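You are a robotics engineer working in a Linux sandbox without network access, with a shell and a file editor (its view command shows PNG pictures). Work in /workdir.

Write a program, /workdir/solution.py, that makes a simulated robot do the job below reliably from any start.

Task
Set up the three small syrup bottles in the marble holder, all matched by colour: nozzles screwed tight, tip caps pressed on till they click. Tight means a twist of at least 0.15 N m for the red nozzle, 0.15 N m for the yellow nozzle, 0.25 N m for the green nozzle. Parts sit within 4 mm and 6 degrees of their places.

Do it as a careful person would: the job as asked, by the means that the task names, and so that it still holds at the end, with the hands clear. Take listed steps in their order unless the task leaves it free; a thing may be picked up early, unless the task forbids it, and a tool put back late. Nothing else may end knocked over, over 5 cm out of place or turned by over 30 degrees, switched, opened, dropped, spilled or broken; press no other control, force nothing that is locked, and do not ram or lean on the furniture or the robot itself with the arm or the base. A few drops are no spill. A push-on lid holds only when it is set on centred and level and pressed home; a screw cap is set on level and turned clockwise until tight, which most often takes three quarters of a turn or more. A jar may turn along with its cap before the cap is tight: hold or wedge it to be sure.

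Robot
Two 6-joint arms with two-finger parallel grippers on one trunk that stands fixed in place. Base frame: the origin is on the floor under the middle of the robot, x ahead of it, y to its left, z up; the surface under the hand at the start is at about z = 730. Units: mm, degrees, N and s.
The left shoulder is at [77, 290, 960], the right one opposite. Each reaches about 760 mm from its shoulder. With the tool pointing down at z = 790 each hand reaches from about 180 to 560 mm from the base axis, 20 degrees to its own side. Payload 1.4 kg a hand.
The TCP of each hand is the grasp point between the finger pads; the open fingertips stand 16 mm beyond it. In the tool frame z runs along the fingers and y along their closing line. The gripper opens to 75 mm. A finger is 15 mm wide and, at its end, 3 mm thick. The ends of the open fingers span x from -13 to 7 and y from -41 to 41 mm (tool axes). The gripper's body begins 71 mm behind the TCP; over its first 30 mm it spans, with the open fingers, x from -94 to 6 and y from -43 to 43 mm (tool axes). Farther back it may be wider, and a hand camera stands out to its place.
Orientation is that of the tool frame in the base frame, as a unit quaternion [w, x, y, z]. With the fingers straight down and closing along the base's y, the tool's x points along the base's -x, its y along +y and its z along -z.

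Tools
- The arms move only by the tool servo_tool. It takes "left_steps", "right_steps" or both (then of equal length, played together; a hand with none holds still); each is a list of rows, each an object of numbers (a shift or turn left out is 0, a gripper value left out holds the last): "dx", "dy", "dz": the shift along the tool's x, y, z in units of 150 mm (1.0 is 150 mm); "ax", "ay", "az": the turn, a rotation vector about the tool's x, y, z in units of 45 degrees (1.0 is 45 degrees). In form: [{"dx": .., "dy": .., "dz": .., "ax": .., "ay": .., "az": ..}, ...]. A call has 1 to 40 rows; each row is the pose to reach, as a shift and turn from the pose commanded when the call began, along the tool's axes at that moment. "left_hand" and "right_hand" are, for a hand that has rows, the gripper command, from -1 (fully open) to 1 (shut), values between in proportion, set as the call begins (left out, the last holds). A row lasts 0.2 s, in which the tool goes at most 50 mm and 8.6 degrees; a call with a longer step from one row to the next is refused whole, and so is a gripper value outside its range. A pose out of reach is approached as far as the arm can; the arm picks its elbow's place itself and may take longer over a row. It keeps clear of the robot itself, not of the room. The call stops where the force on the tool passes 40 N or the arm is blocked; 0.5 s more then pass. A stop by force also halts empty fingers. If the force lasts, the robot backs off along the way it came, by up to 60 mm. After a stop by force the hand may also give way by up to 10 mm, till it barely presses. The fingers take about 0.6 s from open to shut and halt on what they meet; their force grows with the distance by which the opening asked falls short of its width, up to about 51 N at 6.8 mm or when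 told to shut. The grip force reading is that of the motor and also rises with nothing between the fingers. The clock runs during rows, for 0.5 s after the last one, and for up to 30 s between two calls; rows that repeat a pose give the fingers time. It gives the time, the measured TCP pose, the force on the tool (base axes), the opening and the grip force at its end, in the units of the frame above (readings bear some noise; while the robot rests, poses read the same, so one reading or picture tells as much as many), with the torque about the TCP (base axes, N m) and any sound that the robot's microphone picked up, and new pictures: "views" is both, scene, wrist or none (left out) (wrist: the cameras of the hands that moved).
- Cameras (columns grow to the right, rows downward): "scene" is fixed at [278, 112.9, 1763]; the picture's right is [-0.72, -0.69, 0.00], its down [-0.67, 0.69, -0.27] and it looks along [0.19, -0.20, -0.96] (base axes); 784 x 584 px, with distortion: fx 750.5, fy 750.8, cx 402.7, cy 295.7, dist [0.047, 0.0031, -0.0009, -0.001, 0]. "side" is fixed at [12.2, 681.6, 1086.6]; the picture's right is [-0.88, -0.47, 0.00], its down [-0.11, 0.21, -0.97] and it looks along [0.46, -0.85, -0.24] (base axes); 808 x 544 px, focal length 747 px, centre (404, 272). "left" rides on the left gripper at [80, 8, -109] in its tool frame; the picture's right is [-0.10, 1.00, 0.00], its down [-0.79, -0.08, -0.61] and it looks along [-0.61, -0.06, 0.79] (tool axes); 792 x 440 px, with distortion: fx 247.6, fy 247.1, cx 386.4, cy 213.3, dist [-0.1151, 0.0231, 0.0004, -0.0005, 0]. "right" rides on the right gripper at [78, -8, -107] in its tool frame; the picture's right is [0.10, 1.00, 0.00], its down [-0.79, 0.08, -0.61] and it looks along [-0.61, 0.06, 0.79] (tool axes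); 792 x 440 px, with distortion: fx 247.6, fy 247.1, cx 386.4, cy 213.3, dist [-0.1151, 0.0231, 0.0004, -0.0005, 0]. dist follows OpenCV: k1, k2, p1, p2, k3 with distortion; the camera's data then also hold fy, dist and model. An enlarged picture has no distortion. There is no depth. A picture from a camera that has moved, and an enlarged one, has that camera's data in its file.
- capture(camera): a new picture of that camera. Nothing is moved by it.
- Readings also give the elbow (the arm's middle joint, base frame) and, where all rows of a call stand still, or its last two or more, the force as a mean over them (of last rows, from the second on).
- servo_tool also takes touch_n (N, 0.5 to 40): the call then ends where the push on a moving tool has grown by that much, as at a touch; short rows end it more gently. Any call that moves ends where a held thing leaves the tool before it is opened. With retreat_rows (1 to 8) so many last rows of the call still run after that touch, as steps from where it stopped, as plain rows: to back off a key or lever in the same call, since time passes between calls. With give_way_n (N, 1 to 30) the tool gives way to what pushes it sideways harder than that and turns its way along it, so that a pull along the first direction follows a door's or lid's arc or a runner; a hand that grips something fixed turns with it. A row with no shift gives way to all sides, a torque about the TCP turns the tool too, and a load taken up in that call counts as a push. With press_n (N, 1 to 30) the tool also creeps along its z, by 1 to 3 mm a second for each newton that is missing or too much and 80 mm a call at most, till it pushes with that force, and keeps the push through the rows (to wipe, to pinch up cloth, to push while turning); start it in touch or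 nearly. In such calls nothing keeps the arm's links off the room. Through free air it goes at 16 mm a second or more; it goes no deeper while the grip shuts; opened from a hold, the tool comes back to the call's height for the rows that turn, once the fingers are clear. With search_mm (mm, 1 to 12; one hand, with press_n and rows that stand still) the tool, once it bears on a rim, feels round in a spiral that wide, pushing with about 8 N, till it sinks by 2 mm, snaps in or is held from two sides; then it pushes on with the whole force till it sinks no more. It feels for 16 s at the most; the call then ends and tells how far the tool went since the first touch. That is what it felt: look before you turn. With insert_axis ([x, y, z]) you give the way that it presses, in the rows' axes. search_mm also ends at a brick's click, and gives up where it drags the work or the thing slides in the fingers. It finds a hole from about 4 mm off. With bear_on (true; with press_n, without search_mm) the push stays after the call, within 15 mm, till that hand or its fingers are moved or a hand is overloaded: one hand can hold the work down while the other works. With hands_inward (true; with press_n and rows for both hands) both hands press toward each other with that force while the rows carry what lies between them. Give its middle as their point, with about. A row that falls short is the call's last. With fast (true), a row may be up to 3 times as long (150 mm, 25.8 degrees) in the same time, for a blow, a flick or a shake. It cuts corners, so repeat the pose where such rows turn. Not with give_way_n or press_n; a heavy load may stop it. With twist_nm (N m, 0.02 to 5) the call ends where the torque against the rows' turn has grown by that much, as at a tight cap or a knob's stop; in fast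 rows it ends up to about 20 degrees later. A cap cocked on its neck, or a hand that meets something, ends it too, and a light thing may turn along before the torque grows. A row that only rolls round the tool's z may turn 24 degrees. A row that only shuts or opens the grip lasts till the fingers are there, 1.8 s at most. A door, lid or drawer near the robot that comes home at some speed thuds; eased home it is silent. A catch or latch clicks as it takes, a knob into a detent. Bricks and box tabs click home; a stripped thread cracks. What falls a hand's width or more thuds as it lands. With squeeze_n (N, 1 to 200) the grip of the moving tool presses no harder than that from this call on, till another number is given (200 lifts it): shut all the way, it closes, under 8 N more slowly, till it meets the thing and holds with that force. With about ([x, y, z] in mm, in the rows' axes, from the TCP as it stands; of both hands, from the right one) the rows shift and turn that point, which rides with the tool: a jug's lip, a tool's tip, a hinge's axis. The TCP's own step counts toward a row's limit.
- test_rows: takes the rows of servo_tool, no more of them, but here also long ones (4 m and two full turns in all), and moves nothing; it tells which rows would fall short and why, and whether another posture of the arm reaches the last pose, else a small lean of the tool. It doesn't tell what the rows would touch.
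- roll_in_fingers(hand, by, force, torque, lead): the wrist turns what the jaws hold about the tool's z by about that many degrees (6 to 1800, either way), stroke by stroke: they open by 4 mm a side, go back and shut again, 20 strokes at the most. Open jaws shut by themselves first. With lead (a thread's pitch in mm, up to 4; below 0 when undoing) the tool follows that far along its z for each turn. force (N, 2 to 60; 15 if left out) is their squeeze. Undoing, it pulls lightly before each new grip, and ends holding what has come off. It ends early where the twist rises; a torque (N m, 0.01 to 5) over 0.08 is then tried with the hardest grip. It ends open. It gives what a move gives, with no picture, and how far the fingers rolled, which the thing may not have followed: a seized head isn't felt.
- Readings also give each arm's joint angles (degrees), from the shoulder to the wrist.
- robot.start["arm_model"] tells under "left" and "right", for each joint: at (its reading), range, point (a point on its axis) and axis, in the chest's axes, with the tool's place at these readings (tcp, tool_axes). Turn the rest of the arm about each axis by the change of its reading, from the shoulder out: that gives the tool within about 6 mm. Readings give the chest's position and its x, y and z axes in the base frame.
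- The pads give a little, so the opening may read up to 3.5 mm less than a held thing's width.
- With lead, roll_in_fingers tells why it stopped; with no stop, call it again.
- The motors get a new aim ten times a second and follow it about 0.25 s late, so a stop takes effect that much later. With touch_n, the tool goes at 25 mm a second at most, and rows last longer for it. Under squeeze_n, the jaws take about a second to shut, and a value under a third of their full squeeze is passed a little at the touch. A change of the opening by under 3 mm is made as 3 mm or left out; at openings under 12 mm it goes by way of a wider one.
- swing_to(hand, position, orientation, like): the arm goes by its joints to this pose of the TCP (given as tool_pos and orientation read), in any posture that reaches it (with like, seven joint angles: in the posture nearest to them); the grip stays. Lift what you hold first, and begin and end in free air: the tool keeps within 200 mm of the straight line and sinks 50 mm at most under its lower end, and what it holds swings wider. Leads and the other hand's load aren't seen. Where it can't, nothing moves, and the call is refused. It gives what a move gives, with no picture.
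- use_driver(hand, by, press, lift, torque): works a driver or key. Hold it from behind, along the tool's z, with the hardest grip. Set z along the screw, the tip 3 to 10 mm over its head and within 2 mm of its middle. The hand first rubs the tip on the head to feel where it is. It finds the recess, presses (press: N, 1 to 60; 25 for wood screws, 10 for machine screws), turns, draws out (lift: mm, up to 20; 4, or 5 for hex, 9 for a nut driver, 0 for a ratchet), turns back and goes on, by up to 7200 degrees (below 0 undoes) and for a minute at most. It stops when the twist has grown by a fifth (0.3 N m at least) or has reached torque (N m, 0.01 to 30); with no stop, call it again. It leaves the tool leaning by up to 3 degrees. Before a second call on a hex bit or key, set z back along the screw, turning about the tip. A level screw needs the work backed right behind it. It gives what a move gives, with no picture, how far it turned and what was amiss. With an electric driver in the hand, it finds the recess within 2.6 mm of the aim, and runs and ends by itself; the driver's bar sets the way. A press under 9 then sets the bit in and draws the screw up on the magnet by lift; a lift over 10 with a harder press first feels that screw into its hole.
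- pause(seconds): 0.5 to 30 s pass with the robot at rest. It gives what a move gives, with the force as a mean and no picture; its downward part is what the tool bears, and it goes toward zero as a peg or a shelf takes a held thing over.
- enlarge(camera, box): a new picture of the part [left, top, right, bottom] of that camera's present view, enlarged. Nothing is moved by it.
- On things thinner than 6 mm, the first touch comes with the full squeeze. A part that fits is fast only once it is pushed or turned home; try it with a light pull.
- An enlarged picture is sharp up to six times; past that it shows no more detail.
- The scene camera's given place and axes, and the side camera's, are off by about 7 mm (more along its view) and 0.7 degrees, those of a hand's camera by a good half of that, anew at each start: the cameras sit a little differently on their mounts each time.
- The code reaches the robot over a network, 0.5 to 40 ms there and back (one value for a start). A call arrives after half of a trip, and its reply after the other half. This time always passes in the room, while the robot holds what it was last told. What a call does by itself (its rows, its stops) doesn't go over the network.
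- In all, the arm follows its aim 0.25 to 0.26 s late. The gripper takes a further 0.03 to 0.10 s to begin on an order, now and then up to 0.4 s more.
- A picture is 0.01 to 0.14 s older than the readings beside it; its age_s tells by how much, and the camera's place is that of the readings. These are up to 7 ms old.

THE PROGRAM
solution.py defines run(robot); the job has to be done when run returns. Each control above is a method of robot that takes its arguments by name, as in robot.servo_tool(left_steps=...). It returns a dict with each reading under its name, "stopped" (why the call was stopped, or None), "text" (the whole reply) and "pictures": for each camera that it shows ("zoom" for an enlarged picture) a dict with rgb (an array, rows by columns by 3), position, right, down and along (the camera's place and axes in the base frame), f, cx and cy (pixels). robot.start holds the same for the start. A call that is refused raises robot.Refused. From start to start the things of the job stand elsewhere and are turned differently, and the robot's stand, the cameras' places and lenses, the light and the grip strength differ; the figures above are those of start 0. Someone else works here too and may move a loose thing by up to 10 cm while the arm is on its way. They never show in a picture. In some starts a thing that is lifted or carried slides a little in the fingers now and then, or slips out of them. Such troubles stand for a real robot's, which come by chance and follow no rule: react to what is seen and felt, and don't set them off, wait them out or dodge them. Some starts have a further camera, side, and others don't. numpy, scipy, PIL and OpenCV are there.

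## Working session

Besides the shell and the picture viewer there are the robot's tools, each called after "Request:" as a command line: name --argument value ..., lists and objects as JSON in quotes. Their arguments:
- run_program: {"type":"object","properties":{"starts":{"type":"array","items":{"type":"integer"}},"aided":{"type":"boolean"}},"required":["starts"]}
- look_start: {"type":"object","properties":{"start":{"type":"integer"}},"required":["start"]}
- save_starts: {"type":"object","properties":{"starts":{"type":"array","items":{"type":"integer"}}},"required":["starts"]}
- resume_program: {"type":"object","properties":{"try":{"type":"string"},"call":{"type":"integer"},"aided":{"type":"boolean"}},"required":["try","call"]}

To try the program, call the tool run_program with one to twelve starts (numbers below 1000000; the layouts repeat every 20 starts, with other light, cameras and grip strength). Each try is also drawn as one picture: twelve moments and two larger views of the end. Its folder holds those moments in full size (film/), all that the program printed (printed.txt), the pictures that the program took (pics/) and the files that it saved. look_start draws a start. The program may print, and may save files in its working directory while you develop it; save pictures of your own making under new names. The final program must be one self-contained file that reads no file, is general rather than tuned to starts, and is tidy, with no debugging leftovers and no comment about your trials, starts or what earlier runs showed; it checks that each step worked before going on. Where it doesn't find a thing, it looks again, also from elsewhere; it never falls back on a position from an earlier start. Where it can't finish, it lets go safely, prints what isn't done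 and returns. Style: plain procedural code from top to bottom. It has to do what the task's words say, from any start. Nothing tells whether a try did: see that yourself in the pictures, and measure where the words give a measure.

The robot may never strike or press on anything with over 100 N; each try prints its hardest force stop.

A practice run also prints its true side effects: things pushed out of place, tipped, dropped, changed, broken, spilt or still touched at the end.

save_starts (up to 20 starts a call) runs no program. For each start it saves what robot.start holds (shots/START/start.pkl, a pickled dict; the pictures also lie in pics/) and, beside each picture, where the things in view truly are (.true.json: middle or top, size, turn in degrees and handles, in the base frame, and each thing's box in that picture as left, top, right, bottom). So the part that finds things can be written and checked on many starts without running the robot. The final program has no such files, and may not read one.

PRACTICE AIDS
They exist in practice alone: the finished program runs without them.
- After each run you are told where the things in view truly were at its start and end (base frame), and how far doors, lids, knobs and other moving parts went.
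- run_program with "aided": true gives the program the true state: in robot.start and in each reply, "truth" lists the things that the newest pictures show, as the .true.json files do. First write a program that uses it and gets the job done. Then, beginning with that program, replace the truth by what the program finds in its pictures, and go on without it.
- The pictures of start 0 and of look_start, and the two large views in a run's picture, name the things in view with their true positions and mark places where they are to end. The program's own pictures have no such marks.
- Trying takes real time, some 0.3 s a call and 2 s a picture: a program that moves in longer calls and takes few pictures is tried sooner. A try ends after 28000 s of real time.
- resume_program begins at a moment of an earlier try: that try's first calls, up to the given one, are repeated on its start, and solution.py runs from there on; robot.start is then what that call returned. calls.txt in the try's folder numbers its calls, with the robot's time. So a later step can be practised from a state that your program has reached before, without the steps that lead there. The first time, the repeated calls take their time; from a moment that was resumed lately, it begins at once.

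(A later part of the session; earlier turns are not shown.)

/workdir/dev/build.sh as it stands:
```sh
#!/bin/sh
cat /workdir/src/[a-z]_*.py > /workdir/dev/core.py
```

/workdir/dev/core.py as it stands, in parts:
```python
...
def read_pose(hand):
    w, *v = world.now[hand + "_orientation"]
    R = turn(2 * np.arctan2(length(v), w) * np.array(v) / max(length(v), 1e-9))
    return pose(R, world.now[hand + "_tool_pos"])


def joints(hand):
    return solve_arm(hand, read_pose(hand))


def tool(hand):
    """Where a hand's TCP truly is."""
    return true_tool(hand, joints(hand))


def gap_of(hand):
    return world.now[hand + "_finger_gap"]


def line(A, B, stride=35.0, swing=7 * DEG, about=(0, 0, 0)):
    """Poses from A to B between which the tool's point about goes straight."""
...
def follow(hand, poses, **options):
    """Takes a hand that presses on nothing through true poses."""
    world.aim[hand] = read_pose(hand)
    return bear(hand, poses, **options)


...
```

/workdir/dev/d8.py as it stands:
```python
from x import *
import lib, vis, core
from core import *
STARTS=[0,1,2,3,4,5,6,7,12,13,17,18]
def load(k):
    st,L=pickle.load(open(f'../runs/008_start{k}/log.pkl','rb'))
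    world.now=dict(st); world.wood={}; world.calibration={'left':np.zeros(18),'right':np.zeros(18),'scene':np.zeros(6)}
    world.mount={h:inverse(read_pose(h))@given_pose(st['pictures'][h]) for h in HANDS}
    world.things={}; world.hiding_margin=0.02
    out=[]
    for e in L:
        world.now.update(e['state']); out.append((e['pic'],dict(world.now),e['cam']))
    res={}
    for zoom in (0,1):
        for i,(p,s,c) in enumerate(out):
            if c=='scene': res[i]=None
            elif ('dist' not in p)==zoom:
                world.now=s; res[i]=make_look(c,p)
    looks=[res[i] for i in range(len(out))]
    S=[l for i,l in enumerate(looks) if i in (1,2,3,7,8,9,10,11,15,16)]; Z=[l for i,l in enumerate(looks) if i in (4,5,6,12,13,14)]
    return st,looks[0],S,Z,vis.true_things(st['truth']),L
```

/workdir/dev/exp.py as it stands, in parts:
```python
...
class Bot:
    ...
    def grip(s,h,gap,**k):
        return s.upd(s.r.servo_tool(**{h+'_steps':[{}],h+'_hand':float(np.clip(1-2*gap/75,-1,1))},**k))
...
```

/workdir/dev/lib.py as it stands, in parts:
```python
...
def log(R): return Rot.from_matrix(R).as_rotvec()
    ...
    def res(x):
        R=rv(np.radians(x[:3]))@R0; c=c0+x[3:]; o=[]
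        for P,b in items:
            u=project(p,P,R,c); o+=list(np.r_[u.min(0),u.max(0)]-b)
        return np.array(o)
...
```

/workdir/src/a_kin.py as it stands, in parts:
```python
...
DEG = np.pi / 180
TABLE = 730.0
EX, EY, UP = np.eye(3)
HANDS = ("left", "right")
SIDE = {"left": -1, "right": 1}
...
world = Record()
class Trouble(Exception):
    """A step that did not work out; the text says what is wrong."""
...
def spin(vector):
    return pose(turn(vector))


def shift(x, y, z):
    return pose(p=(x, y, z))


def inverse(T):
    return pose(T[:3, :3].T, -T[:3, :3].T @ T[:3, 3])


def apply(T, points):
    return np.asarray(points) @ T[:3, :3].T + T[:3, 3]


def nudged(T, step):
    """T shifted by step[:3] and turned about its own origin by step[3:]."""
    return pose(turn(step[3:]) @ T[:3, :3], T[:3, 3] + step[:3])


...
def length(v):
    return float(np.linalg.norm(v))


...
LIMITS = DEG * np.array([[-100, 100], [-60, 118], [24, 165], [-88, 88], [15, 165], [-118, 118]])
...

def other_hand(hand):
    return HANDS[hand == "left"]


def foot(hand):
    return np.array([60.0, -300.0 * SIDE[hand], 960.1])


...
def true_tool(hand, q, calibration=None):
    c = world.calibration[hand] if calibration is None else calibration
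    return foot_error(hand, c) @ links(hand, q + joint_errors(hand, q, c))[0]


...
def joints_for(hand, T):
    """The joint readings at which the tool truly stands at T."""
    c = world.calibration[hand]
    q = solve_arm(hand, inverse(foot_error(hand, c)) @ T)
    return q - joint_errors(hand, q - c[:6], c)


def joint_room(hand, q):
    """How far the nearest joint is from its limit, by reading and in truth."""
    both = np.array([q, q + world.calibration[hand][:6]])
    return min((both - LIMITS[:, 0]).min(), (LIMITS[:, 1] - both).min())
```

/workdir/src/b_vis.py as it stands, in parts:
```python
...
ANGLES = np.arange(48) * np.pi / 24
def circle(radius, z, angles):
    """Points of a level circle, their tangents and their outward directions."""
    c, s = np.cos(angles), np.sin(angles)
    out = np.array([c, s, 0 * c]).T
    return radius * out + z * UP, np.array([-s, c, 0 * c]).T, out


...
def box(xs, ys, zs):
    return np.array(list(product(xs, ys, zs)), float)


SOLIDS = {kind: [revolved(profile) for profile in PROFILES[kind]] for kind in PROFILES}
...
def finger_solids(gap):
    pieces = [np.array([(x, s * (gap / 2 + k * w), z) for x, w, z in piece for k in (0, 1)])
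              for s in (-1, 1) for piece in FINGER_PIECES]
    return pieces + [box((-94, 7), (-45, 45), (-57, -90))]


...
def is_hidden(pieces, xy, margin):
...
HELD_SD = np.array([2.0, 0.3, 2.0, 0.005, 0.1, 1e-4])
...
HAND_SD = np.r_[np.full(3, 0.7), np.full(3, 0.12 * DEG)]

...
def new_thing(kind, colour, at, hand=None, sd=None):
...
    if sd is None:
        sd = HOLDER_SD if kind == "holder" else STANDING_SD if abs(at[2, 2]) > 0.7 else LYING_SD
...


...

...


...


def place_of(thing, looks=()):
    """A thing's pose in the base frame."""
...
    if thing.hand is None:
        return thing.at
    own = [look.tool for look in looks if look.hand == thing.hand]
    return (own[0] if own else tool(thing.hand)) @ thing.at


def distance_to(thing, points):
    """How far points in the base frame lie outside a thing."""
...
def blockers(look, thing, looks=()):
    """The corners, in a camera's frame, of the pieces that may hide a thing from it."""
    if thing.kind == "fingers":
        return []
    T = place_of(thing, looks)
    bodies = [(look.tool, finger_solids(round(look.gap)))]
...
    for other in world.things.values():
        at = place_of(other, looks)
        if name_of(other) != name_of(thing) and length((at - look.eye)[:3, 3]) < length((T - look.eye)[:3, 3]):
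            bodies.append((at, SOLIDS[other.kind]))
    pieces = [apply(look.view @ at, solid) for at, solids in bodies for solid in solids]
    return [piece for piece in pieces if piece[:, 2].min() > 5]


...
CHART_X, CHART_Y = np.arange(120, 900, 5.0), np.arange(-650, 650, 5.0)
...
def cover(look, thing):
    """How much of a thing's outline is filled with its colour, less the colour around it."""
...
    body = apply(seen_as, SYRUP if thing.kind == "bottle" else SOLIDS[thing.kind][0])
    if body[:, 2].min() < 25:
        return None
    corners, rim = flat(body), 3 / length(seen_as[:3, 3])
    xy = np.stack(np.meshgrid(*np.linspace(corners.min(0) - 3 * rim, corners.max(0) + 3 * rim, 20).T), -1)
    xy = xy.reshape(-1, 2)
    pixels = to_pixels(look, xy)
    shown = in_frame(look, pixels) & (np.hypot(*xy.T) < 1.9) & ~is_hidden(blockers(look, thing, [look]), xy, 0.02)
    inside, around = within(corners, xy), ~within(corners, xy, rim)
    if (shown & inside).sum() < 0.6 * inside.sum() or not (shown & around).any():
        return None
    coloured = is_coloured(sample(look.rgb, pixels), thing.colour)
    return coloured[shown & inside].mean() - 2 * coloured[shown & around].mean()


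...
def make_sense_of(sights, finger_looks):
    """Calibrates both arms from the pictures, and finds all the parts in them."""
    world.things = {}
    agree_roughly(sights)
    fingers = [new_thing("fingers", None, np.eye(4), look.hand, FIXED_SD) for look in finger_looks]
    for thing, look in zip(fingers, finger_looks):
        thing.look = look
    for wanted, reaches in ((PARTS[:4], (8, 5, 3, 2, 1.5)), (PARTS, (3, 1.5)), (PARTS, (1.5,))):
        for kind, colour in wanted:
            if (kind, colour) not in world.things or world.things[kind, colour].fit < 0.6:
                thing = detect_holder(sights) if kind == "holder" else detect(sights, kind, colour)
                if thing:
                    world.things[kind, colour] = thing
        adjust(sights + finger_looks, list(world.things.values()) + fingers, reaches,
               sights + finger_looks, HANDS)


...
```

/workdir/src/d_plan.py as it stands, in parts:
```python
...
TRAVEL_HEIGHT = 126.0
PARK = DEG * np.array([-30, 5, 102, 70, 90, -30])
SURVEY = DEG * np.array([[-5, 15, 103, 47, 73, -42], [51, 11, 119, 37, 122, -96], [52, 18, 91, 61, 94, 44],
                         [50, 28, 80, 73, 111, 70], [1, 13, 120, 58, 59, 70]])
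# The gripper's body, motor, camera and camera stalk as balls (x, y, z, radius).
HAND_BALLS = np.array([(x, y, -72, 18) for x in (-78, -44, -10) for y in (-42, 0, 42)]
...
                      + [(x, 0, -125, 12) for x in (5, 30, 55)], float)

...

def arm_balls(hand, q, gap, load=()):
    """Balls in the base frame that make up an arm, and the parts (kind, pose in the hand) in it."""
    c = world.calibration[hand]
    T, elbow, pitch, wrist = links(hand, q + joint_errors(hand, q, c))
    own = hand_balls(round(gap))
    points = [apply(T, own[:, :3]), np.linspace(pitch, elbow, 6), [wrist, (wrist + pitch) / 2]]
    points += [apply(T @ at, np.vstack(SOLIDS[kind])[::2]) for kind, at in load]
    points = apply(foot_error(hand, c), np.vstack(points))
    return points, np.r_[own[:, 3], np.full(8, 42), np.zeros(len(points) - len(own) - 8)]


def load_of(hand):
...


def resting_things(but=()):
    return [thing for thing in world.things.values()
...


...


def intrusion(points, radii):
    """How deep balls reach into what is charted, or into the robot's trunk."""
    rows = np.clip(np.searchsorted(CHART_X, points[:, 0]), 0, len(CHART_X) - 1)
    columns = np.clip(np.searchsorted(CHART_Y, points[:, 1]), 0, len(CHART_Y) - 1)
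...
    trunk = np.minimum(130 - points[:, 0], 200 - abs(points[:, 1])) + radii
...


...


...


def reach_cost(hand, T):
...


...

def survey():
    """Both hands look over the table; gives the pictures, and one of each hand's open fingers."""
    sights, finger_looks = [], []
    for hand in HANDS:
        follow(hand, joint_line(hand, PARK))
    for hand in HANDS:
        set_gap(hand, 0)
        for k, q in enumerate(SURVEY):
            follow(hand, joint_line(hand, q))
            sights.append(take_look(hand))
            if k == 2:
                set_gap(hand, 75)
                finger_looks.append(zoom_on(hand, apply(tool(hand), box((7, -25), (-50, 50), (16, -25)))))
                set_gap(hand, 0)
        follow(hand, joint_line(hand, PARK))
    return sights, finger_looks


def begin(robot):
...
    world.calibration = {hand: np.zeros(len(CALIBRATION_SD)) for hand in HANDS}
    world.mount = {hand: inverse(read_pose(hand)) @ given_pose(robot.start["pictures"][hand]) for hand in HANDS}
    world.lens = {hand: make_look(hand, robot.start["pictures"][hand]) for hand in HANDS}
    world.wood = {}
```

```bash
cd /workdir; python3 - <<'E'
import re
p='src/b_vis.py'; s=open(p).read()
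s=s.replace('''    """A part; its pose is in the base frame, or in the tool frame of the hand that holds it."""
''','''    """A part; its pose is in the base frame, or relative to the hand or to the part that bears it."""
''')
s=s.replace("return Record(kind=kind, colour=colour, at=at, hand=hand, sd=sd, fit=0.0)","return Record(kind=kind, colour=colour, at=at, hand=hand, bearer=None, sd=sd, fit=0.0)")
s=s.replace('''def place_of(thing, looks=()):
    """A thing's pose in the base frame."""
    if thing.hand is None:
''','''def root_of(thing):
    return thing if thing.bearer is None else root_of(thing.bearer)


def stack_of(thing):
    """A part and all the parts that are fixed to it."""
    return [thing] + [other for other in world.things.values() if other.bearer is thing]


def place_of(thing, looks=()):
    """A thing's pose in the base frame."""
    if thing.bearer is not None:
        return place_of(thing.bearer, looks) @ thing.at
    if thing.hand is None:
''')
s=s.replace('''    if thing.hand not in (None, look.hand):
        bodies.append((T @ inverse(thing.at), finger_solids(round(gap_of(thing.hand)))))
''','''    mate = other_hand(look.hand)
    if length((tool(mate) - T)[:3, 3]) < 150:
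        bodies.append((tool(mate), finger_solids(round(gap_of(mate)))))
''')
s=s.replace("    seen_as = look.view @ thing.at\n    body","    seen_as = look.view @ place_of(thing, [look])\n    body")
s=s.replace("~is_hidden(blockers(look, thing), xy, 0.02)","~is_hidden(blockers(look, thing, [look]), xy, 0.02)")
s=s.replace("HAND_SD = np.r_","FIXED_SD = np.full(6, 1e-4)\nHAND_SD = np.r_")
s=s.replace('look.hand, np.full(6, 1e-4))','look.hand, FIXED_SD)')
open(p,'w').write(s)

p='src/a_kin.py'; s=open(p).read()
s=s.replace('''def foot(hand):''','''def other_hand(hand):
    return HANDS[hand == "left"]


def foot(hand):''')
open(p,'w').write(s)

p='src/d_plan.py'; s=open(p).read()
a=s.index('def load_of'); b=s.index('def survey')
new='''def load_of(hand):
    back = inverse(tool(hand))
    return [(thing.kind, back @ place_of(thing)) for thing in world.things.values() if root_of(thing).hand == hand]


def resting_things(but=()):
    return [thing for thing in world.things.values()
            if root_of(thing).hand is None and all(thing is not spared for spared in but)]


def clearances(points, radii, things):
    """The least distance from balls to each of these things."""
    return np.array([(distance_to(thing, points) - radii).min() for thing in things] + [99])


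def intrusion(points, radii):
    """How deep balls reach into what is charted, or into the robot's trunk."""
    rows = np.clip(np.searchsorted(CHART_X, points[:, 0]), 0, len(CHART_X) - 1)
    columns = np.clip(np.searchsorted(CHART_Y, points[:, 1]), 0, len(CHART_Y) - 1)
    heights = world.chart[rows, columns]
    trunk = np.minimum(130 - points[:, 0], 200 - abs(points[:, 1])) + radii
    return max(((TABLE + heights - points[:, 2] + radii) * (heights > 0)).max() / 3, trunk.max(), 0)


def arm_distance(one, other):
    """The least distance between two sets of balls."""
    squares = (one[0] ** 2).sum(1)[:, None] + (other[0] ** 2).sum(1) - 2 * one[0] @ other[0].T
    return (np.sqrt(np.maximum(squares, 0)) - one[1][:, None] - other[1]).min()


def crowding(rooms):
    """A cost for small clearances; infinite for a collision."""
    return np.inf if min(rooms) < 1.5 else 0.15 * (np.maximum(14 - np.array(rooms), 0) ** 2).sum()


def reach_cost(hand, T):
    """A cost for a pose's nearness to the limits of the joints; infinite beyond them."""
    room = joint_room(hand, joints_for(hand, T)) / DEG
    return np.inf if room < 2 else 0.15 * max(12 - room, 0) ** 2


def pose_cost(hand, T, gap, load=(), but=()):
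    """How bad it would be to have a hand at T, amid all things but these."""
    cost = reach_cost(hand, T)
    if cost == np.inf:
        return cost
    points, radii = arm_balls(hand, joints_for(hand, T), gap, load)
    above_table = (points[:, 2] - radii)[radii > 0].min() - TABLE
    return cost + crowding([*clearances(points, radii, resting_things(but)), above_table]) + intrusion(points, radii)


def between(start, end, most):
    """Values from start to end, in steps no longer than most."""
    n = int(np.ceil(max((abs(end - start) / most).max(), 1)))
    return [start + (end - start) * k / n for k in range(1, n + 1)]


def best_way(hand, ways, room):
    """Of ways (cost, joint angles along it), a cheap one that keeps about this much room."""
    gap, load, things, mate = gap_of(hand), load_of(hand), resting_things(), other_hand(hand)
    mate_balls = arm_balls(mate, joints(mate), gap_of(mate), load_of(mate))

    def lacks(q):
        points, radii = arm_balls(hand, q, gap, load)
        return np.maximum([*(room - clearances(points, radii, things)), intrusion(points, radii),
                           room + 12 - arm_distance((points, radii), mate_balls),
                           10 * (1 - joint_room(hand, q) / DEG)], 0)

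    best_cost, best = np.inf, None
    for trial, (cost, path) in enumerate(ways):
        if trial == 0:
            allowed = np.maximum(lacks(joints(hand)), lacks(path[-1]))
        if cost < best_cost:
            along = np.array([lacks(q) for q in path])
            excess = np.maximum(along - allowed - 1.5, 0).max(0).sum()
            cost += 12 * excess + along.sum() / 20
            if cost < best_cost and excess < 0.6 * room:
                best_cost, best = cost, path
        if best_cost < 20 + trial:
            break
    if best is None:
        raise Trouble(f"no free way for the {hand} hand")
    return [true_tool(hand, q) for q in best]


def high_ways(hand, goal):
    """Ways to the pose goal that go up, across at a height that clears a bottle, and down."""
    gap, load, random = gap_of(hand), load_of(hand), np.random.default_rng(0)

    def too_low(q):
        points, radii = arm_balls(hand, q, gap, load)
        return max(TABLE + TRAVEL_HEIGHT - (points[:, 2] - radii).min(), 0)

    def raised(q, extra):
        T = true_tool(hand, q)
        higher = [joints_for(hand, shift(0, 0, rise) @ T) for rise in np.arange(12, too_low(q) + extra + 12, 12)]
        return [q] + [step for step in higher if joint_room(hand, step) > 1 * DEG]

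    for trial in range(60):
        up, down = (raised(q, (0, 30, 65)[trial % 3]) for q in (joints(hand), joints_for(hand, goal)))
        via = (up[-1] + down[-1]) / 2
        if trial >= 3:
            T = nudged(true_tool(hand, via), random.normal(0, 1, 6) * (70, 70, 40, 0.1, 0.2, 0.4))
            via = np.clip(joints_for(hand, T), LIMITS[:, 0] + 10 * DEG, LIMITS[:, 1] - 10 * DEG)
        across = between(up[-1], via, 3.5 * DEG) + between(via, down[-1], 3.5 * DEG)
        yield max(map(too_low, across)) + (len(up + across + down)) / 4, up[1:] + across + down[-2::-1]


def level_ways(hand, goal):
    """Ways to the pose goal on which the load stays upright, the low ones first."""
    start, random = tool(hand), np.random.default_rng(0)
    middle = load_of(hand)[0][1][:3, 3]
    first, last = np.r_[apply(start, middle), 0], np.r_[apply(goal, middle), 0]
    R = goal[:3, :3] @ start[:3, :3].T
    last[3] = np.arctan2(R[1, 0], R[0, 0])
    roll = SIDE[hand] * (joints(hand) - joints_for(hand, goal))[5]
    last[3] += 2 * np.pi * np.round((-roll - last[3]) / (2 * np.pi)) * -1 * 0 + 2 * np.pi * np.round((roll - last[3]) / (2 * np.pi))
    for trial in range(90):
        rise = (0, 0, 0, 40, 40, 130)[trial % 6]
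        level = np.array([0, 0, max(first[2] + rise, last[2]), 0])
        corners = [first, first * (1, 1, 0, 1) + level, None, last * (1, 1, 0, 1) + level, last]
        corners[2] = (corners[1] + corners[3]) / 2 + random.normal(0, 1, 4) * (70, 70, 0, 0.5) * (trial > 0)
        steps = [step for a, b in zip(corners, corners[1:]) for step in between(a, b, (14, 14, 14, 5 * DEG))]
        poses = [shift(*step[:3]) @ spin(UP * step[3]) @ shift(*-first[:3]) @ start for step in steps]
        yield (level[2] - last[2]) / 2 + len(steps) / 4, [joints_for(hand, T) for T in poses + [goal]]


def travel(hand, goal):
    """Takes a hand to a pose, clear of all that is known; a bottle in it stays upright and low."""
    if any(kind == "bottle" for kind, _ in load_of(hand)):
        way = best_way(hand, level_ways(hand, goal), 14)
    else:
        way = best_way(hand, high_ways(hand, goal), 20)
    if follow(hand, way):
        raise Trouble(f"the {hand} hand was stopped on its way: {world.now['stopped']}")


def park(hand):
    travel(hand, true_tool(hand, PARK))


'''
new=new.replace("2 * np.pi * np.round((-roll - last[3]) / (2 * np.pi)) * -1 * 0 + ","")
s=s[:a]+new+s[b:]
s=s.replace("world.robot, world.now, world.things, world.wood = robot, dict(robot.start), {}, {}","world.robot, world.now, world.things, world.wood, world.aim = robot, dict(robot.start), {}, {}, {}\n    world.aim = {hand: read_pose(hand) for hand in HANDS}")
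s=s.replace("+ [(-44, 0, z, 33) for z in (-110, -140, -170)] + [(90, 0, -118, 26)]","+ [(-44, 0, z, 33) for z in (-110, -140, -170)] + [(90, 0, -118, 23)]")
open(p,'w').write(s)
E
cat > src/e_grip.py <<'E'
# ---------------------------------------------------------------- grips

PINCH = np.array([1.0, 0.0, 8.5])
FINGER_CORNERS = np.array([(7.5, 0, 13.85), (-5, 0, 13.85), (-16, 0, 1)])
HEADINGS = np.arange(0, 360, 7.5) * DEG
TILTS = np.arange(-30, 55, 5) * DEG
# Where along its axis a part is pinched, how wide it is there, and how wide the fingers open for it.
GRIPS = {"bottle": (80.0, 47.0, 75), "nozzle": (8.0, 39.4, 62), "cap": (0.0, 14.0, 36)}
STAND_OFF = 50.0


def pointing(heading, tilt):
    """The tool leaning from straight down, its fingers toward the heading and closing level."""
    return spin(UP * heading) @ spin(EY * (np.pi - tilt))


def heading_of(T):
    return np.arctan2(-T[0, 1], T[1, 1])


def pinch(kind, at, heading, tilt):
    """The tool pose that pinches a part, with the fingertips just above the part's lowest point."""
    T = shift(*apply(at, UP * GRIPS[kind][0])) @ pointing(heading, tilt) @ shift(*-PINCH)
    lowest = apply(at, SOLIDS[kind][0])[:, 2].min()
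    return shift(0, 0, max(lowest + 1.8 - apply(T, FINGER_CORNERS)[:, 2].min(), 0)) @ T


def is_lying(at):
    return abs(at[2, 2]) < 0.95


def heading_sets(at):
    """The headings that a part can be pinched from, in sets that each give one and the same grip."""
    if is_lying(at):
        return [[np.arctan2(at[1, 2], at[0, 2]) + half] for half in (0, np.pi)]
    return [HEADINGS]


def centred(at):
    """A part's pose in the tool frame once the fingers have shut on it; its y is their closing line."""
    return shift(at[0, 3], 0, at[2, 3]) @ spin(EY * np.arctan2(at[0, 2], at[2, 2]))


def backed_off(T):
    return T @ shift(0, 0, -STAND_OFF)


def best_place(hand, load, place, but):
    """The cost and the tool pose for holding the first part of a load at a place, from the best side."""
    kind, at = load[0]
    options = [place @ spin(UP * heading) @ inverse(at) for heading in HEADINGS[::2]]
    costs = [reach_cost(hand, shift(0, 0, 30) @ T) + pose_cost(hand, T, GRIPS[kind][2], load, but) for T in options]
    return min(costs), options[np.argmin(costs)]


def best_grip(thing, place, target=(), hands=HANDS, tilts=TILTS):
    """The cost, hand, heading and tilt of the best grip for bringing a part to a place."""
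    best, stack, gap = (np.inf, None, 0, 0), stack_of(thing), GRIPS[thing.kind][2]
    for hand, tilt, headings in product(hands, sorted(tilts, key=abs), heading_sets(thing.at)):
        base = abs(tilt) / (6 * DEG) + length(thing.at[:2, 3] - foot(hand)[:2]) / 60
        if base < best[0]:
            options = [pinch(thing.kind, thing.at, heading, tilt) for heading in headings]
            costs = [reach_cost(hand, backed_off(T)) + pose_cost(hand, T, gap, but=[thing]) for T in options]
            cost, T = base + min(costs), options[np.argmin(costs)]
            if cost < best[0]:
                at = centred(inverse(T) @ thing.at)
                load = [(part.kind, at @ inverse(thing.at) @ place_of(part)) for part in stack]
                cost += best_place(hand, load, place, [*stack, *target])[0]
                if cost < best[0]:
                    best = cost, hand, heading_of(T), tilt
    return best


def free_spots(but):
    """Spots in front of the robot where a part could stand, with a cost for what is near them."""
    spots = []
    for spot in box(np.arange(260, 520, 30), np.arange(-180, 181, 30), [TABLE]):
        ring = spot + circle(45, 5, ANGLES[::4])[0]
        room = clearances(ring, 0, resting_things(but)).min()
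        if room > 0 and intrusion(ring, 0) == 0:
            spots.append((max(50 - room, 0) / 4, spot))
    return spots


def screwing_arc(hand, spot, mate_balls=None):
    """The longest run of headings, clockwise, over which a hand can turn a nozzle on a bottle here."""
    seat = shift(*spot) @ shift(0, 0, NOZZLE_SEAT)
    outward = np.arctan2(*(spot - foot(hand))[1::-1])
    runs = [[]]
    for heading in outward + np.arange(150, -151, -10) * DEG:
        T = pinch("nozzle", seat, heading, 0)
        free = reach_cost(hand, T) < 8 and reach_cost(hand, backed_off(T)) < np.inf
        if free:
            balls = arm_balls(hand, joints_for(hand, T), 54)
            bulk = [column[balls[1] > 0] for column in balls]
            free = intrusion(*balls) < 5 and (mate_balls is None or arm_distance(bulk, mate_balls) > 15)
        runs = runs[:-1] + [runs[-1] + [heading]] if free else runs + [[]]
    return max(runs, key=len)


def steadying_pose(spot, heading, tilt):
    """The tool pose that holds a bottle from the side, low enough to leave its neck free."""
    T = shift(*spot) @ pointing(heading, tilt) @ shift(*-PINCH)
    under = -(apply(T, HAND_BALLS[:, :3])[:, 2] - HAND_BALLS[:, 3] - TABLE).min()
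    return shift(0, 0, max(under + 7, 70)) @ T


def best_hold(hand, spot, but):
    """The cost of screwing with a hand at a spot, the pose of the other hand, and the arc of the strokes."""
    mate, holds = other_hand(hand), []
    for heading, tilt in product(HEADINGS, DEG * np.array([-66, -72, -78])):
        T = steadying_pose(spot, heading, tilt)
        cost = reach_cost(mate, backed_off(T)) / 2
        if cost < np.inf:
            holds.append((cost + pose_cost(mate, T, 75, but=but) + pose_cost(mate, backed_off(T), 75, but=but) / 2, T))
    best = np.inf, None, None
    for cost, T in sorted(holds, key=lambda hold: hold[0])[:4]:
        if cost < best[0]:
            arc = screwing_arc(hand, spot, arm_balls(mate, joints_for(mate, T), 47))
            cost += np.inf if len(arc) < 8 else 2 * (24 - len(arc))
            if cost < best[0]:
                best = cost, T, arc
    return best


NOZZLE_SEAT = 107.6


E
sh dev/build.sh; cat > dev/t21.py <<'E'
from d8 import *
def setup(k):
    st,L=pickle.load(open(f'../runs/008_start{k}/log.pkl','rb'))
    world.now=dict(st); world.calibration,world.things,world.chart=pickle.load(open(f'w{k}.pkl','rb'))
    for t in world.things.values(): t.bearer=None
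if __name__=='__main__':
  for k in map(int,sys.argv[1:]):
    setup(k); t0=time.time(); B=world.things['bottle','red']
    spots=free_spots([B]); res={}
    for c,s in spots:
        h=best_hold('right',s,[B]); res[s[0],s[1]]=(c,)+h
    print(k,len(spots),'%.1fs'%(time.time()-t0))
    for x in range(500,259,-30):
        print(x,' '.join('%14s'%('-' if (x,y) not in res else 'inf' if res[x,y][2] is None else '%.0f+%.0f/%d/%.0f'%(res[x,y][0],res[x,y][1],len(res[x,y][3]),heading_of(res[x,y][2])/DEG)) for y in range(180,-181,-30)))
E
cd dev; timeout 500 python3 t21.py 0 1 2
```

```text
0 45 6.0s
500              -            inf              -              -              -              -              -              -              -            inf            inf              -            inf
470            inf            inf              -              -              -              -              -              -              -            inf            inf              -            inf
440            inf            inf            inf              -              -              -              -              -              -              -              -              -              -
410            inf            inf            inf            inf              -              -              -              -              -              -            inf            inf              -
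380            inf            inf            inf            inf              -              -              -            inf              -              -              -            inf              -
350            inf            inf            inf            inf            inf            inf            inf            inf              -            inf              -              -            inf
320            inf            inf            inf            inf            inf            inf            inf            inf              -            inf            inf              -            inf
290              -              -              -              -              -              -              -              -              -              -              -              -              -
260              -              -              -              -              -              -              -              -              -              -              -              -              -
1 58 8.8s
500            inf              -              -              -              -              -              -              -              -              -              -              -              -
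470              -              -              -            inf              -              -              -              -              -              -              -              -              -
440              -            inf            inf            inf            inf            inf            inf            inf            inf              -            inf              -              -
410            inf            inf            inf            inf            inf            inf            inf            inf            inf              -              -              -              -
380            inf            inf            inf            inf            inf            inf            inf            inf            inf            inf            inf            inf            inf
350              -            inf            inf            inf            inf            inf            inf            inf            inf            inf            inf            inf              -
320            inf            inf            inf            inf            inf            inf            inf            inf            inf            inf            inf            inf              -
290            inf            inf              -              -              -              -              -              -              -              -              -              -              -
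260              -              -              -              -              -              -              -              -              -              -              -              -              -
2 71 10.8s
500            inf              -              -              -              -              -              -              -              -              -              -            inf            inf
470            inf            inf            inf              -              -            inf            inf            inf            inf            inf            inf              -              -
440            inf            inf            inf            inf            inf            inf            inf            inf            inf            inf              -              -              -
410            inf            inf            inf            inf            inf            inf            inf            inf            inf            inf              -            inf            inf
380            inf            inf            inf            inf            inf            inf            inf            inf            inf            inf              -              -              -
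350            inf            inf            inf            inf            inf            inf            inf            inf            inf            inf            inf            inf            inf
320            inf            inf            inf            inf            inf            inf            inf            inf            inf            inf            inf            inf            inf
290            inf              -              -              -              -              -              -              -              -              -              -              -              -
260              -              -              -              -              -              -              -              -              -              -              -              -              -
```

```bash
cd /workdir/dev; cat > t22.py <<'E'
from t21 import *
setup(2); B=world.things['bottle','red']; print(world.calibration['left'][:6]/DEG)
for spot in ([380,0,730],[320,60,730],[440,-60,730],[320,-90,730]):
  spot=np.array(spot,float); print(spot, 'arc',len(screwing_arc('right',spot)))
  for tilt in (-60,-66,-72,-78,-84):
    for h in HEADINGS:
        T=steadying_pose(spot,h,tilt*DEG); q=joints_for('left',T)
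        if joint_room('left',q)>2*DEG:
            P,r=arm_balls('left',q,75)
            print('  ',tilt,'%.0f'%(h/DEG),'z %.0f'%(T[2,3]-730),(q/DEG).round(),'back',(joints_for('left',backed_off(T))/DEG).round(),'cost %.1f'%pose_cost('left',T,75,but=[B]),'tab %.0f'%((P[:,2]-r)[r>0].min()-730),'intr %.0f'%intrusion(P,r),'arc',len(screwing_arc('right',spot,(P,r))))
E
timeout 100 python3 t22.py
```

```text
[-0.05  0.39  0.75 -0.78  0.04 -0.02]
[380.   0. 730.] arc 23
   -60 52 z 73 [21. 74. 58. 76. 33. 58.] back [16. 77. 45. 92. 36. 51.] cost 0.0 tab 24 intr -0 arc 0
   -60 60 z 73 [20. 65. 75. 58. 31. 70.] back [14. 66. 67. 73. 33. 61.] cost 0.0 tab 24 intr -0 arc 0
   -60 68 z 73 [20. 58. 90. 38. 29. 84.] back [14. 58. 84. 54. 31. 72.] cost 0.0 tab 24 intr -0 arc 1
   -60 75 z 73 [ 20.  52. 103.  17.  30.  99.] back [13. 50. 99. 35. 29. 86.] cost 0.0 tab 24 intr -0 arc 2
   -60 82 z 73 [ 20.  48. 115.  -3.  32. 114.] back [ 13.  44. 113.  14.  30. 102.] cost 10.5 tab 24 intr -0 arc 1
   -60 195 z 73 [  66.   49.  110.    5.  148. -108.] back [ 72.  45. 108.  22. 149. -96.] cost 31.3 tab 24 intr 31 arc 2
   -60 202 z 73 [ 66.  53.  98.  26. 149. -93.] back [ 72.  52.  94.  42. 149. -81.] cost 26.2 tab 24 intr 26 arc 1
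   -60 210 z 73 [ 66.  60.  85.  45. 149. -79.] back [ 72.  59.  79.  61. 147. -68.] cost 18.9 tab 24 intr 19 arc 2
   -60 218 z 73 [ 65.  67.  70.  64. 147. -66.] back [ 71.  69.  61.  78. 145. -58.] cost 10.1 tab 24 intr 10 arc 2
   -60 225 z 73 [ 65.  76.  52.  82. 144. -56.] back [ 69.  82.  35.  99. 141. -49.] cost 5.3 tab 24 intr 0 arc 2
   -66 52 z 73 [20. 80. 51. 85. 29. 52.] back [ 15.  87.  32. 103.  32.  44.] cost 11.6 tab 13 intr -0 arc 1
   -66 60 z 73 [19. 70. 71. 63. 25. 65.] back [14. 73. 61. 80. 28. 54.] cost 0.7 tab 13 intr -0 arc 1
   -66 68 z 73 [19. 62. 88. 39. 23. 81.] back [13. 63. 80. 59. 25. 67.] cost 2.2 tab 13 intr -0 arc 2
   -66 75 z 73 [ 19.  55. 103.  13.  24. 100.] back [12. 54. 98. 35. 24. 83.] cost 2.1 tab 13 intr -0 arc 3
   -66 195 z 73 [  66.   52.  111.   -1.  154. -110.] back [ 73.  49. 108.  19. 155. -94.] cost 31.8 tab 13 intr 29 arc 4
   -66 202 z 73 [ 67.  57.  98.  24. 155. -92.] back [ 73.  56.  92.  44. 155. -77.] cost 26.0 tab 13 intr 25 arc 3
   -66 210 z 73 [ 67.  64.  82.  48. 154. -75.] back [ 72.  65.  74.  66. 152. -63.] cost 18.2 tab 13 intr 18 arc 3
   -66 218 z 73 [ 66.  72.  65.  70. 152. -61.] back [ 71.  75.  54.  86. 149. -51.] cost 9.1 tab 13 intr 9 arc 3
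   -72 60 z 77 [19. 75. 65. 72. 20. 57.] back [13. 80. 52. 91. 24. 45.] cost 14.1 tab 7 intr -0 arc 3
   -72 68 z 77 [19. 65. 85. 43. 18. 78.] back [12. 68. 75. 67. 20. 59.] cost 20.5 tab 7 intr -0 arc 4
   -72 75 z 77 [ 19.  57. 103.   9.  18. 102.] back [12. 58. 95. 38. 18. 79.] cost 20.6 tab 7 intr -0 arc 5
   -72 195 z 77 [  67.   54.  112.   -9.  159. -114.] back [ 74.  52. 107.  17. 161. -93.] cost 45.1 tab 7 intr 28 arc 6
   -72 202 z 77 [ 67.  59.  97.  23. 161. -92.] back [ 74.  61.  88.  48. 160. -72.] cost 41.4 tab 7 intr 24 arc 6
   -72 210 z 77 [ 67.  67.  79.  53. 160. -70.] back [ 73.  71.  68.  74. 157. -55.] cost 33.9 tab 7 intr 19 arc 5
   -72 218 z 77 [ 66.  77.  58.  79. 157. -53.] back [ 72.  83.  44.  98. 153. -43.] cost 16.7 tab 7 intr 7 arc 5
[320.  60. 730.] arc 19
   -60 45 z 73 [17. 66. 78. 77. 40. 43.] back [12. 68. 67. 90. 43. 37.] cost 0.3 tab 24 intr -0 arc 0
   -60 52 z 73 [15. 60. 88. 66. 36. 50.] back [10. 62. 80. 79. 40. 43.] cost 0.0 tab 24 intr -0 arc 0
   -60 60 z 73 [14. 55. 99. 53. 33. 60.] back [ 8. 55. 92. 67. 36. 51.] cost 0.0 tab 24 intr -0 arc 0
   -60 68 z 73 [ 13.  50. 110.  37.  31.  72.] back [  6.  49. 103.  54.  33.  60.] cost 0.0 tab 24 intr -0 arc 0
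   -60 75 z 73 [ 13.  45. 121.  19.  29.  86.] back [  5.  43. 115.  39.  31.  71.] cost 0.0 tab 24 intr -0 arc 0
   -60 82 z 73 [ 13.  41. 131.  -1.  30. 101.] back [  5.  38. 127.  21.  30.  84.] cost 0.0 tab 24 intr -0 arc 1
   -60 188 z 73 [  71.   39.  138.  -16.  147. -112.] back [ 80.  32. 136.   6. 149. -96.] cost 66.0 tab 24 intr 61 arc 2
   -60 195 z 73 [ 71.  41. 129.   4. 149. -97.] back [ 80.  38. 125.  25. 149. -81.] cost 59.8 tab 24 intr 60 arc 1
   -60 202 z 73 [ 71.  45. 118.  23. 149. -83.] back [ 79.  43. 113.  42. 147. -69.] cost 55.3 tab 24 intr 55 arc 2
   -60 210 z 73 [ 71.  50. 108.  40. 147. -70.] back [ 78.  49. 101.  56. 145. -58.] cost 48.2 tab 24 intr 48 arc 2
   -60 218 z 73 [ 70.  55.  97.  55. 145. -59.] back [ 76.  55.  90.  69. 142. -50.] cost 39.6 tab 24 intr 40 arc 2
   -60 225 z 73 [ 69.  60.  87.  67. 142. -50.] back [ 74.  62.  78.  80. 138. -43.] cost 31.0 tab 24 intr 31 arc 1
   -60 232 z 73 [ 67.  66.  76.  78. 138. -42.] back [ 72.  68.  65.  91. 135. -37.] cost 31.9 tab 24 intr 31 arc 1
   -66 45 z 73 [16. 72. 72. 85. 36. 36.] back [11. 75. 60. 98. 41. 31.] cost 12.6 tab 13 intr -0 arc 0
   -66 52 z 73 [15. 66. 84. 73. 32. 44.] back [ 9. 68. 74. 87. 36. 36.] cost 0.3 tab 13 intr -0 arc 0
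   -66 60 z 73 [14. 60. 95. 59. 28. 54.] back [ 7. 62. 87. 74. 32. 43.] cost 0.3 tab 13 intr -0 arc 0
   -66 68 z 73 [ 13.  55. 107.  41.  25.  67.] back [ 5. 55. 99. 60. 29. 53.] cost 0.8 tab 13 intr -0 arc 1
   -66 75 z 73 [ 12.  49. 119.  19.  24.  83.] back [  4.  49. 112.  43.  26.  65.] cost 2.1 tab 13 intr -0 arc 2
   -66 82 z 73 [ 12.  45. 131.  -6.  24. 102.] back [  3.  43. 125.  22.  24.  80.] cost 1.8 tab 13 intr -0 arc 3
   -66 188 z 73 [  72.   44.  139.  -24.  153. -114.] back [ 81.  38. 135.   3. 155. -93.] cost 68.5 tab 13 intr 58 arc 3
   -66 195 z 73 [ 72.  45. 128.   1. 155. -97.] back [ 81.  43. 122.  27. 154. -76.] cost 59.1 tab 13 intr 58 arc 3
   -66 202 z 73 [ 72.  49. 116.  24. 155. -79.] back [ 80.  49. 110.  46. 152. -62.] cost 54.4 tab 13 intr 54 arc 4
   -66 210 z 73 [ 72.  55. 104.  44. 153. -64.] back [ 79.  55.  97.  62. 149. -52.] cost 46.7 tab 13 intr 46 arc 3
   -66 218 z 73 [ 71.  60.  93.  61. 150. -52.] back [ 77.  62.  85.  76. 146. -43.] cost 38.0 tab 13 intr 38 arc 3
   -66 225 z 73 [ 69.  66.  82.  74. 146. -43.] back [ 75.  68.  72.  88. 142. -36.] cost 34.6 tab 13 intr 34 arc 3
   -66 232 z 73 [ 68.  72.  71.  86. 141. -36.] back [ 73.  75.  58.  99. 137. -31.] cost 49.6 tab 13 intr 34 arc 4
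   -72 52 z 77 [15. 71. 78. 83. 29. 36.] back [ 8. 74. 68. 96. 34. 29.] cost 13.8 tab 7 intr -0 arc 1
   -72 60 z 77 [13. 65. 90. 68. 24. 45.] back [ 6. 68. 81. 83. 29. 35.] cost 8.8 tab 7 intr -0 arc 2
   -72 68 z 77 [ 12.  59. 103.  48.  20.  60.] back [ 5. 61. 94. 69. 25. 44.] cost 14.7 tab 7 intr -0 arc 3
   -72 75 z 77 [ 12.  52. 117.  21.  18.  80.] back [  3.  55. 108.  50.  21.  56.] cost 20.5 tab 7 intr -0 arc 4
   -72 82 z 77 [ 12.  49. 131. -12.  18. 104.] back [  3.  48. 122.  26.  18.  74.] cost 19.8 tab 7 intr -0 arc 4
   -72 195 z 77 [ 73.  48. 128.  -3. 161. -97.] back [ 82.  48. 119.  31. 160. -70.] cost 73.8 tab 7 intr 57 arc 6
   -72 202 z 77 [ 73.  53. 114.  28. 160. -75.] back [ 81.  55. 105.  53. 157. -54.] cost 67.8 tab 7 intr 52 arc 6
   -72 210 z 77 [ 72.  59. 101.  52. 158. -57.] back [ 79.  61.  93.  70. 153. -43.] cost 55.0 tab 7 intr 44 arc 5
   -72 218 z 77 [ 71.  65.  88.  70. 154. -44.] back [ 78.  68.  80.  84. 149. -35.] cost 43.1 tab 7 intr 36 arc 5
   -72 225 z 77 [ 70.  71.  77.  83. 149. -36.] back [ 76.  74.  66.  96. 144. -29.] cost 51.2 tab 7 intr 36 arc 6
   -78 60 z 86 [13. 70. 85. 81. 20. 34.] back [ 6. 74. 76. 94. 26. 25.] cost 14.4 tab 7 intr -0 arc 5
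   -78 210 z 86 [ 72.  63.  96.  63. 162. -47.] back [ 80.  67.  87.  82. 157. -33.] cost 61.9 tab 7 intr 41 arc 8
   -78 218 z 86 [ 71.  70.  83.  81. 158. -34.] back [ 78.  73.  74.  95. 152. -26.] cost 45.8 tab 7 intr 34 arc 7
[440. -60. 730.] arc 11
   -60 60 z 73 [24. 87. 28. 76. 30. 78.] back [19. 92. 13. 94. 31. 69.] cost inf tab 24 intr -0 arc 1
   -60 68 z 73 [24. 71. 61. 46. 29. 93.] back [19. 72. 54. 62. 29. 82.] cost inf tab 24 intr -0 arc 1
   -60 75 z 73 [ 24.  63.  79.  23.  30. 108.] back [19. 61. 77. 37. 29. 98.] cost inf tab 24 intr -0 arc 2
   -60 195 z 73 [  62.   60.   86.   13.  147. -114.] back [  67.   56.   86.   25.  148. -105.] cost 13.7 tab 24 intr 3 arc 2
   -60 202 z 73 [  62.   66.   71.   34.  149. -100.] back [ 68.  64.  67.  48. 149. -90.] cost 0.0 tab 24 intr -0 arc 1
   -60 210 z 73 [ 62.  76.  49.  59. 149. -85.] back [ 67.  78.  39.  75. 148. -76.] cost 1.3 tab 24 intr -0 arc 2
   -66 68 z 73 [23. 74. 60. 45. 23. 92.] back [18. 76. 50. 65. 24. 79.] cost inf tab 13 intr -0 arc 3
   -66 75 z 73 [ 24.  65.  80.  16.  25. 111.] back [18. 64. 77. 34. 23. 97.] cost inf tab 13 intr -0 arc 3
   -66 202 z 73 [  63.   68.   71.   31.  155. -101.] back [ 68.  68.  66.  48. 155. -88.] cost 0.8 tab 13 intr -0 arc 3
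   -66 210 z 73 [ 63.  80.  46.  61. 155. -83.] back [ 68.  86.  29.  82. 154. -72.] cost 15.0 tab 13 intr -0 arc 4
   -72 68 z 77 [23. 76. 59. 44. 17. 92.] back [18. 82. 44. 71. 18. 74.] cost inf tab 7 intr -0 arc 5
   -72 75 z 77 [ 23.  67.  82.   7.  19. 116.] back [18. 66. 76. 30. 17. 98.] cost inf tab 7 intr -0 arc 5
   -72 202 z 77 [  63.   70.   72.   26.  161. -103.] back [ 69.  71.  64.  49. 161. -86.] cost 16.7 tab 7 intr -0 arc 6
   -72 210 z 77 [ 63.  84.  41.  64. 161. -80.] back [ 69.  96.  13.  94. 159. -65.] cost inf tab 7 intr -0 arc 6
[320. -90. 730.] arc 9
   -60 45 z 73 [35. 73. 59. 67. 31. 69.] back [29. 76. 48. 83. 33. 60.] cost 0.0 tab 24 intr -0 arc 0
   -60 52 z 73 [34. 64. 77. 46. 29. 83.] back [29. 64. 70. 62. 30. 72.] cost 0.0 tab 24 intr -0 arc 0
   -60 60 z 73 [34. 57. 92. 24. 29. 99.] back [28. 55. 88. 40. 29. 87.] cost 0.0 tab 24 intr -0 arc 1
   -60 68 z 73 [ 35.  52. 105.   3.  31. 114.] back [ 29.  48. 104.  19.  30. 102.] cost 9.1 tab 24 intr -0 arc 1
   -60 180 z 73 [  77.   51.  106.    2.  147. -114.] back [  83.   46.  105.   17.  148. -103.] cost 80.3 tab 24 intr 71 arc 2
   -60 188 z 73 [  78.   55.   94.   22.  149. -100.] back [ 83.  53.  91.  37. 149. -88.] cost 69.4 tab 24 intr 69 arc 1
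   -60 195 z 73 [ 78.  62.  80.  43. 149. -85.] back [ 83.  61.  74.  58. 148. -75.] cost 65.9 tab 24 intr 66 arc 1
   -60 202 z 73 [ 77.  70.  62.  63. 148. -72.] back [ 82.  72.  52.  79. 146. -63.] cost 60.5 tab 24 intr 60 arc 1
   -60 210 z 73 [ 77.  82.  39.  85. 145. -60.] back [ 81.  92.  13. 107. 143. -53.] cost 66.3 tab 24 intr 54 arc 1
   -66 45 z 73 [34. 78. 53. 74. 25. 64.] back [29. 84. 37. 93. 28. 54.] cost 0.7 tab 13 intr -0 arc 0
   -66 52 z 73 [34. 67. 75. 47. 23. 80.] back [28. 69. 66. 67. 25. 67.] cost 2.4 tab 13 intr -0 arc 1
   -66 60 z 73 [34. 60. 92. 20. 23. 99.] back [28. 59. 86. 41. 23. 84.] cost 2.4 tab 13 intr -0 arc 2
   -66 188 z 73 [  78.   58.   94.   18.  155. -100.] back [ 84.  57.  89.  37. 155. -86.] cost 71.0 tab 13 intr 70 arc 2
   -66 195 z 73 [ 78.  65.  77.  44. 155. -83.] back [ 84.  66.  70.  62. 154. -70.] cost 67.6 tab 13 intr 67 arc 2
   -66 202 z 73 [ 78.  75.  57.  69. 153. -67.] back [ 83.  79.  44.  87. 151. -57.] cost 61.4 tab 13 intr 61 arc 2
   -72 45 z 77 [34. 84. 44. 84. 20. 56.] back [ 28.  98.  13. 112.  24.  45.] cost 17.6 tab 7 intr -0 arc 2
   -72 52 z 77 [34. 71. 72. 51. 17. 77.] back [27. 75. 59. 76. 20. 59.] cost 21.1 tab 7 intr -0 arc 3
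   -72 60 z 77 [ 33.  62.  92.  16.  17. 101.] back [27. 63. 84. 43. 17. 80.] cost 21.5 tab 7 intr -0 arc 4
   -72 188 z 77 [  78.   60.   94.   14.  161. -102.] back [ 85.  61.  87.  39. 161. -83.] cost 86.9 tab 7 intr 71 arc 4
   -72 195 z 77 [ 79.  68.  75.  47. 161. -80.] back [ 85.  72.  64.  70. 159. -63.] cost 83.3 tab 7 intr 67 arc 3
   -72 202 z 77 [ 78.  80.  50.  78. 158. -60.] back [ 84.  88.  31. 100. 155. -49.] cost 72.8 tab 7 intr 61 arc 2
```

```bash
cd /workdir; python3 - <<'E'
p='src/d_plan.py'; s=open(p).read()
a=s.index("# The gripper's body"); b=s.index("def arm_balls")
s=s[:a]+'''

@cache
def hand_balls(hand, gap):
    """Balls (x, y, z, radius) that make up a gripper with its camera; on the fingers they are points."""
    balls = []
    for z in (15, 9, 2, -6, -15, -25, -36, -50):
        far = np.interp(z, (-50, -38, -12, 15), (-94, -60, -27, -5))
        thickness = np.interp(z, (-48, -12, 15), (25, 7, 3))
        balls += [(x, s * (gap / 2 + out), z, 0) for x in np.linspace(7, far, int((7 - far) / 14) + 2)
                  for s in (-1, 1) for out in (0, thickness)]
    balls += [(x, s * max(gap / 2 + 10, 30), -70, 16) for x in (-80, -56, -32, -8) for s in (-1, 0, 1)]
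    balls += [(-44, 0, z, 33) for z in (-105, -135, -165)] + [(x, 0, -122, 8) for x in (0, 20, 40, 60)]
    return np.array(balls + [(89, -8 * SIDE[hand], -118, 18)], float)


'''+s[b:]
s=s.replace("own = hand_balls(round(gap))","own = hand_balls(hand, round(gap))")
s=s.replace("[50, 28, 80, 73, 111, 70], [1, 13, 120, 58, 59, 70]])\n\n\n\n","[50, 28, 80, 73, 111, 70], [1, 13, 120, 58, 59, 70]])\n\n\n")
open(p,'w').write(s)
p='src/e_grip.py'; s=open(p).read()
s=s.replace('''    under = -(apply(T, HAND_BALLS[:, :3])[:, 2] - HAND_BALLS[:, 3] - TABLE).min()
    return shift(0, 0, max(under + 7, 70)) @ T''','''    return shift(0, 0, max(TABLE + 9 - apply(T, (-96, 0, -54))[2], 60)) @ T''')
s=s.replace("arm_distance(bulk, mate_balls) > 15","arm_distance(bulk, mate_balls) > 14")
s=s.replace("DEG * np.array([-66, -72, -78])","DEG * np.array([-68, -72, -76, -80])")
s=s.replace("np.inf if len(arc) < 8 else 2 * (24 - len(arc))","np.inf if len(arc) < 6 else 3 * max(12 - len(arc), 0)")
open(p,'w').write(s)
E
sh dev/build.sh; cd dev; timeout 500 python3 t21.py 0 1 2 3 4
```

```text
0 45 3.7s
500              -            inf              -              -              -              -              -              -              -            inf            inf              -            inf
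470            inf            inf              -              -              -              -              -              -              -            inf            inf              -            inf
440            inf            inf            inf              -              -              -              -              -              -              -              -              -              -
410            inf            inf            inf            inf              -              -              -              -              -              -            inf   11+70/8/-165              -
380            inf            inf            inf            inf              -              -              -            inf              -              -              -   12+92/8/-173              -
350            inf            inf            inf            inf            inf   11+72/7/-142   10+78/8/-150   10+97/7/-158              -  11+109/7/-165              -              -     11+31/8/52
320            inf            inf            inf            inf      2+27/7/82    4+96/7/-150   4+103/7/-150            inf              -            inf  12+130/7/-165              -   8+138/8/-173
290              -              -              -              -              -              -              -              -              -              -              -              -              -
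260              -              -              -              -              -              -              -              -              -              -              -              -              -
1 58 4.1s
500            inf              -              -              -              -              -              -              -              -              -              -              -              -
470              -              -              -            inf              -              -              -              -              -              -              -              -              -
440              -            inf            inf            inf            inf            inf            inf    6+43/6/-150   12+31/7/-158              -            inf              -              -
410            inf            inf            inf            inf            inf            inf    0+34/6/-150    3+28/8/-150   10+43/8/-158              -              -              -              -
380            inf            inf            inf            inf            inf    0+34/6/-142      0+32/7/75      0+34/7/75    5+64/8/-158     10+33/7/68     12+42/7/60     11+43/7/60            inf
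350              -            inf            inf            inf    0+65/6/-142      0+36/6/68      0+33/6/68      0+38/6/68      0+32/7/68      3+30/6/52      5+32/7/60      9+46/7/60              -
320            inf            inf            inf            inf    0+76/8/-142      0+38/7/60    0+99/7/-150   0+113/6/-158            inf            inf      4+31/7/60     11+33/8/60              -
290            inf            inf              -              -              -              -              -              -              -              -              -              -              -
260              -              -              -              -              -              -              -              -              -              -              -              -              -
2 71 5.4s
500            inf              -              -              -              -              -              -              -              -              -              -            inf            inf
470            inf            inf            inf              -              -            inf            inf            inf            inf            inf            inf              -              -
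440            inf            inf            inf            inf            inf            inf            inf    3+41/6/-150    2+28/8/-158    8+31/8/-158              -              -              -
410            inf            inf            inf            inf            inf            inf      0+30/7/75      0+27/8/75      2+34/8/75   10+50/8/-158              -   10+62/8/-165            inf
380            inf            inf            inf            inf            inf      0+22/6/68      0+24/7/75      0+23/7/75      1+25/7/68      8+24/7/68              -              -              -
350            inf            inf            inf            inf      0+19/6/68      0+22/6/68      0+24/7/75      0+23/6/60      0+24/7/68      3+28/6/60      8+25/7/60     11+24/7/60  11+114/8/-173
320            inf            inf            inf      0+20/6/75      0+23/7/82      0+22/7/60      0+23/7/75            inf            inf            inf      2+27/6/60      4+28/6/52   4+138/8/-173
290            inf              -              -              -              -              -              -              -              -              -              -              -              -
260              -              -              -              -              -              -              -              -              -              -              -              -              -
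3 54 3.9s
500            inf            inf              -            inf              -            inf            inf              -              -              -              -            inf            inf
470              -              -            inf            inf              -            inf              -              -            inf              -              -              -              -
440            inf            inf            inf            inf            inf              -              -              -              -              -   11+45/8/-165              -              -
410            inf            inf            inf            inf            inf            inf            inf   10+60/6/-165   12+51/8/-158   10+50/8/-158   11+52/9/-165   11+55/8/-165    8+65/8/-173
380            inf            inf            inf            inf            inf            inf      0+24/7/75      3+27/7/75    4+71/8/-158    4+72/8/-158   11+73/9/-165   10+77/8/-173      8+31/8/60
350            inf            inf            inf            inf            inf      0+23/7/75      0+23/7/75      0+26/6/68      0+23/7/68      2+44/6/60      9+35/7/60              -              -
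320              -              -              -              -              -              -              -              -              -              -              -              -              -
290              -              -              -              -              -              -              -              -              -              -              -              -              -
260              -              -              -              -              -              -              -              -              -              -              -              -              -
4 54 3.2s
500              -            inf            inf            inf              -            inf            inf              -            inf            inf            inf              -            inf
470              -            inf            inf            inf              -              -              -              -            inf              -            inf              -              -
440              -            inf            inf            inf              -              -              -            inf    6+51/6/-158   10+41/8/-158   12+47/8/-165    6+53/8/-165            inf
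410            inf            inf            inf            inf              -            inf              -              -   10+60/8/-158   12+60/8/-158     11+26/7/60      4+30/8/60            inf
380            inf            inf            inf            inf              -      8+56/6/82   12+59/9/-150              -   12+77/8/-158   11+76/8/-158      6+55/7/60      1+47/7/60      0+28/8/60
350            inf            inf            inf            inf              -              -              -   12+92/7/-158    5+89/8/-158   3+109/7/-165   1+107/8/-165      0+36/6/52      0+25/7/52
320              -              -              -              -              -              -              -              -              -              -              -              -              -
290              -              -              -              -              -              -              -              -              -              -              -              -              -
260              -              -              -              -              -              -              -              -              -              -              -              -              -
```

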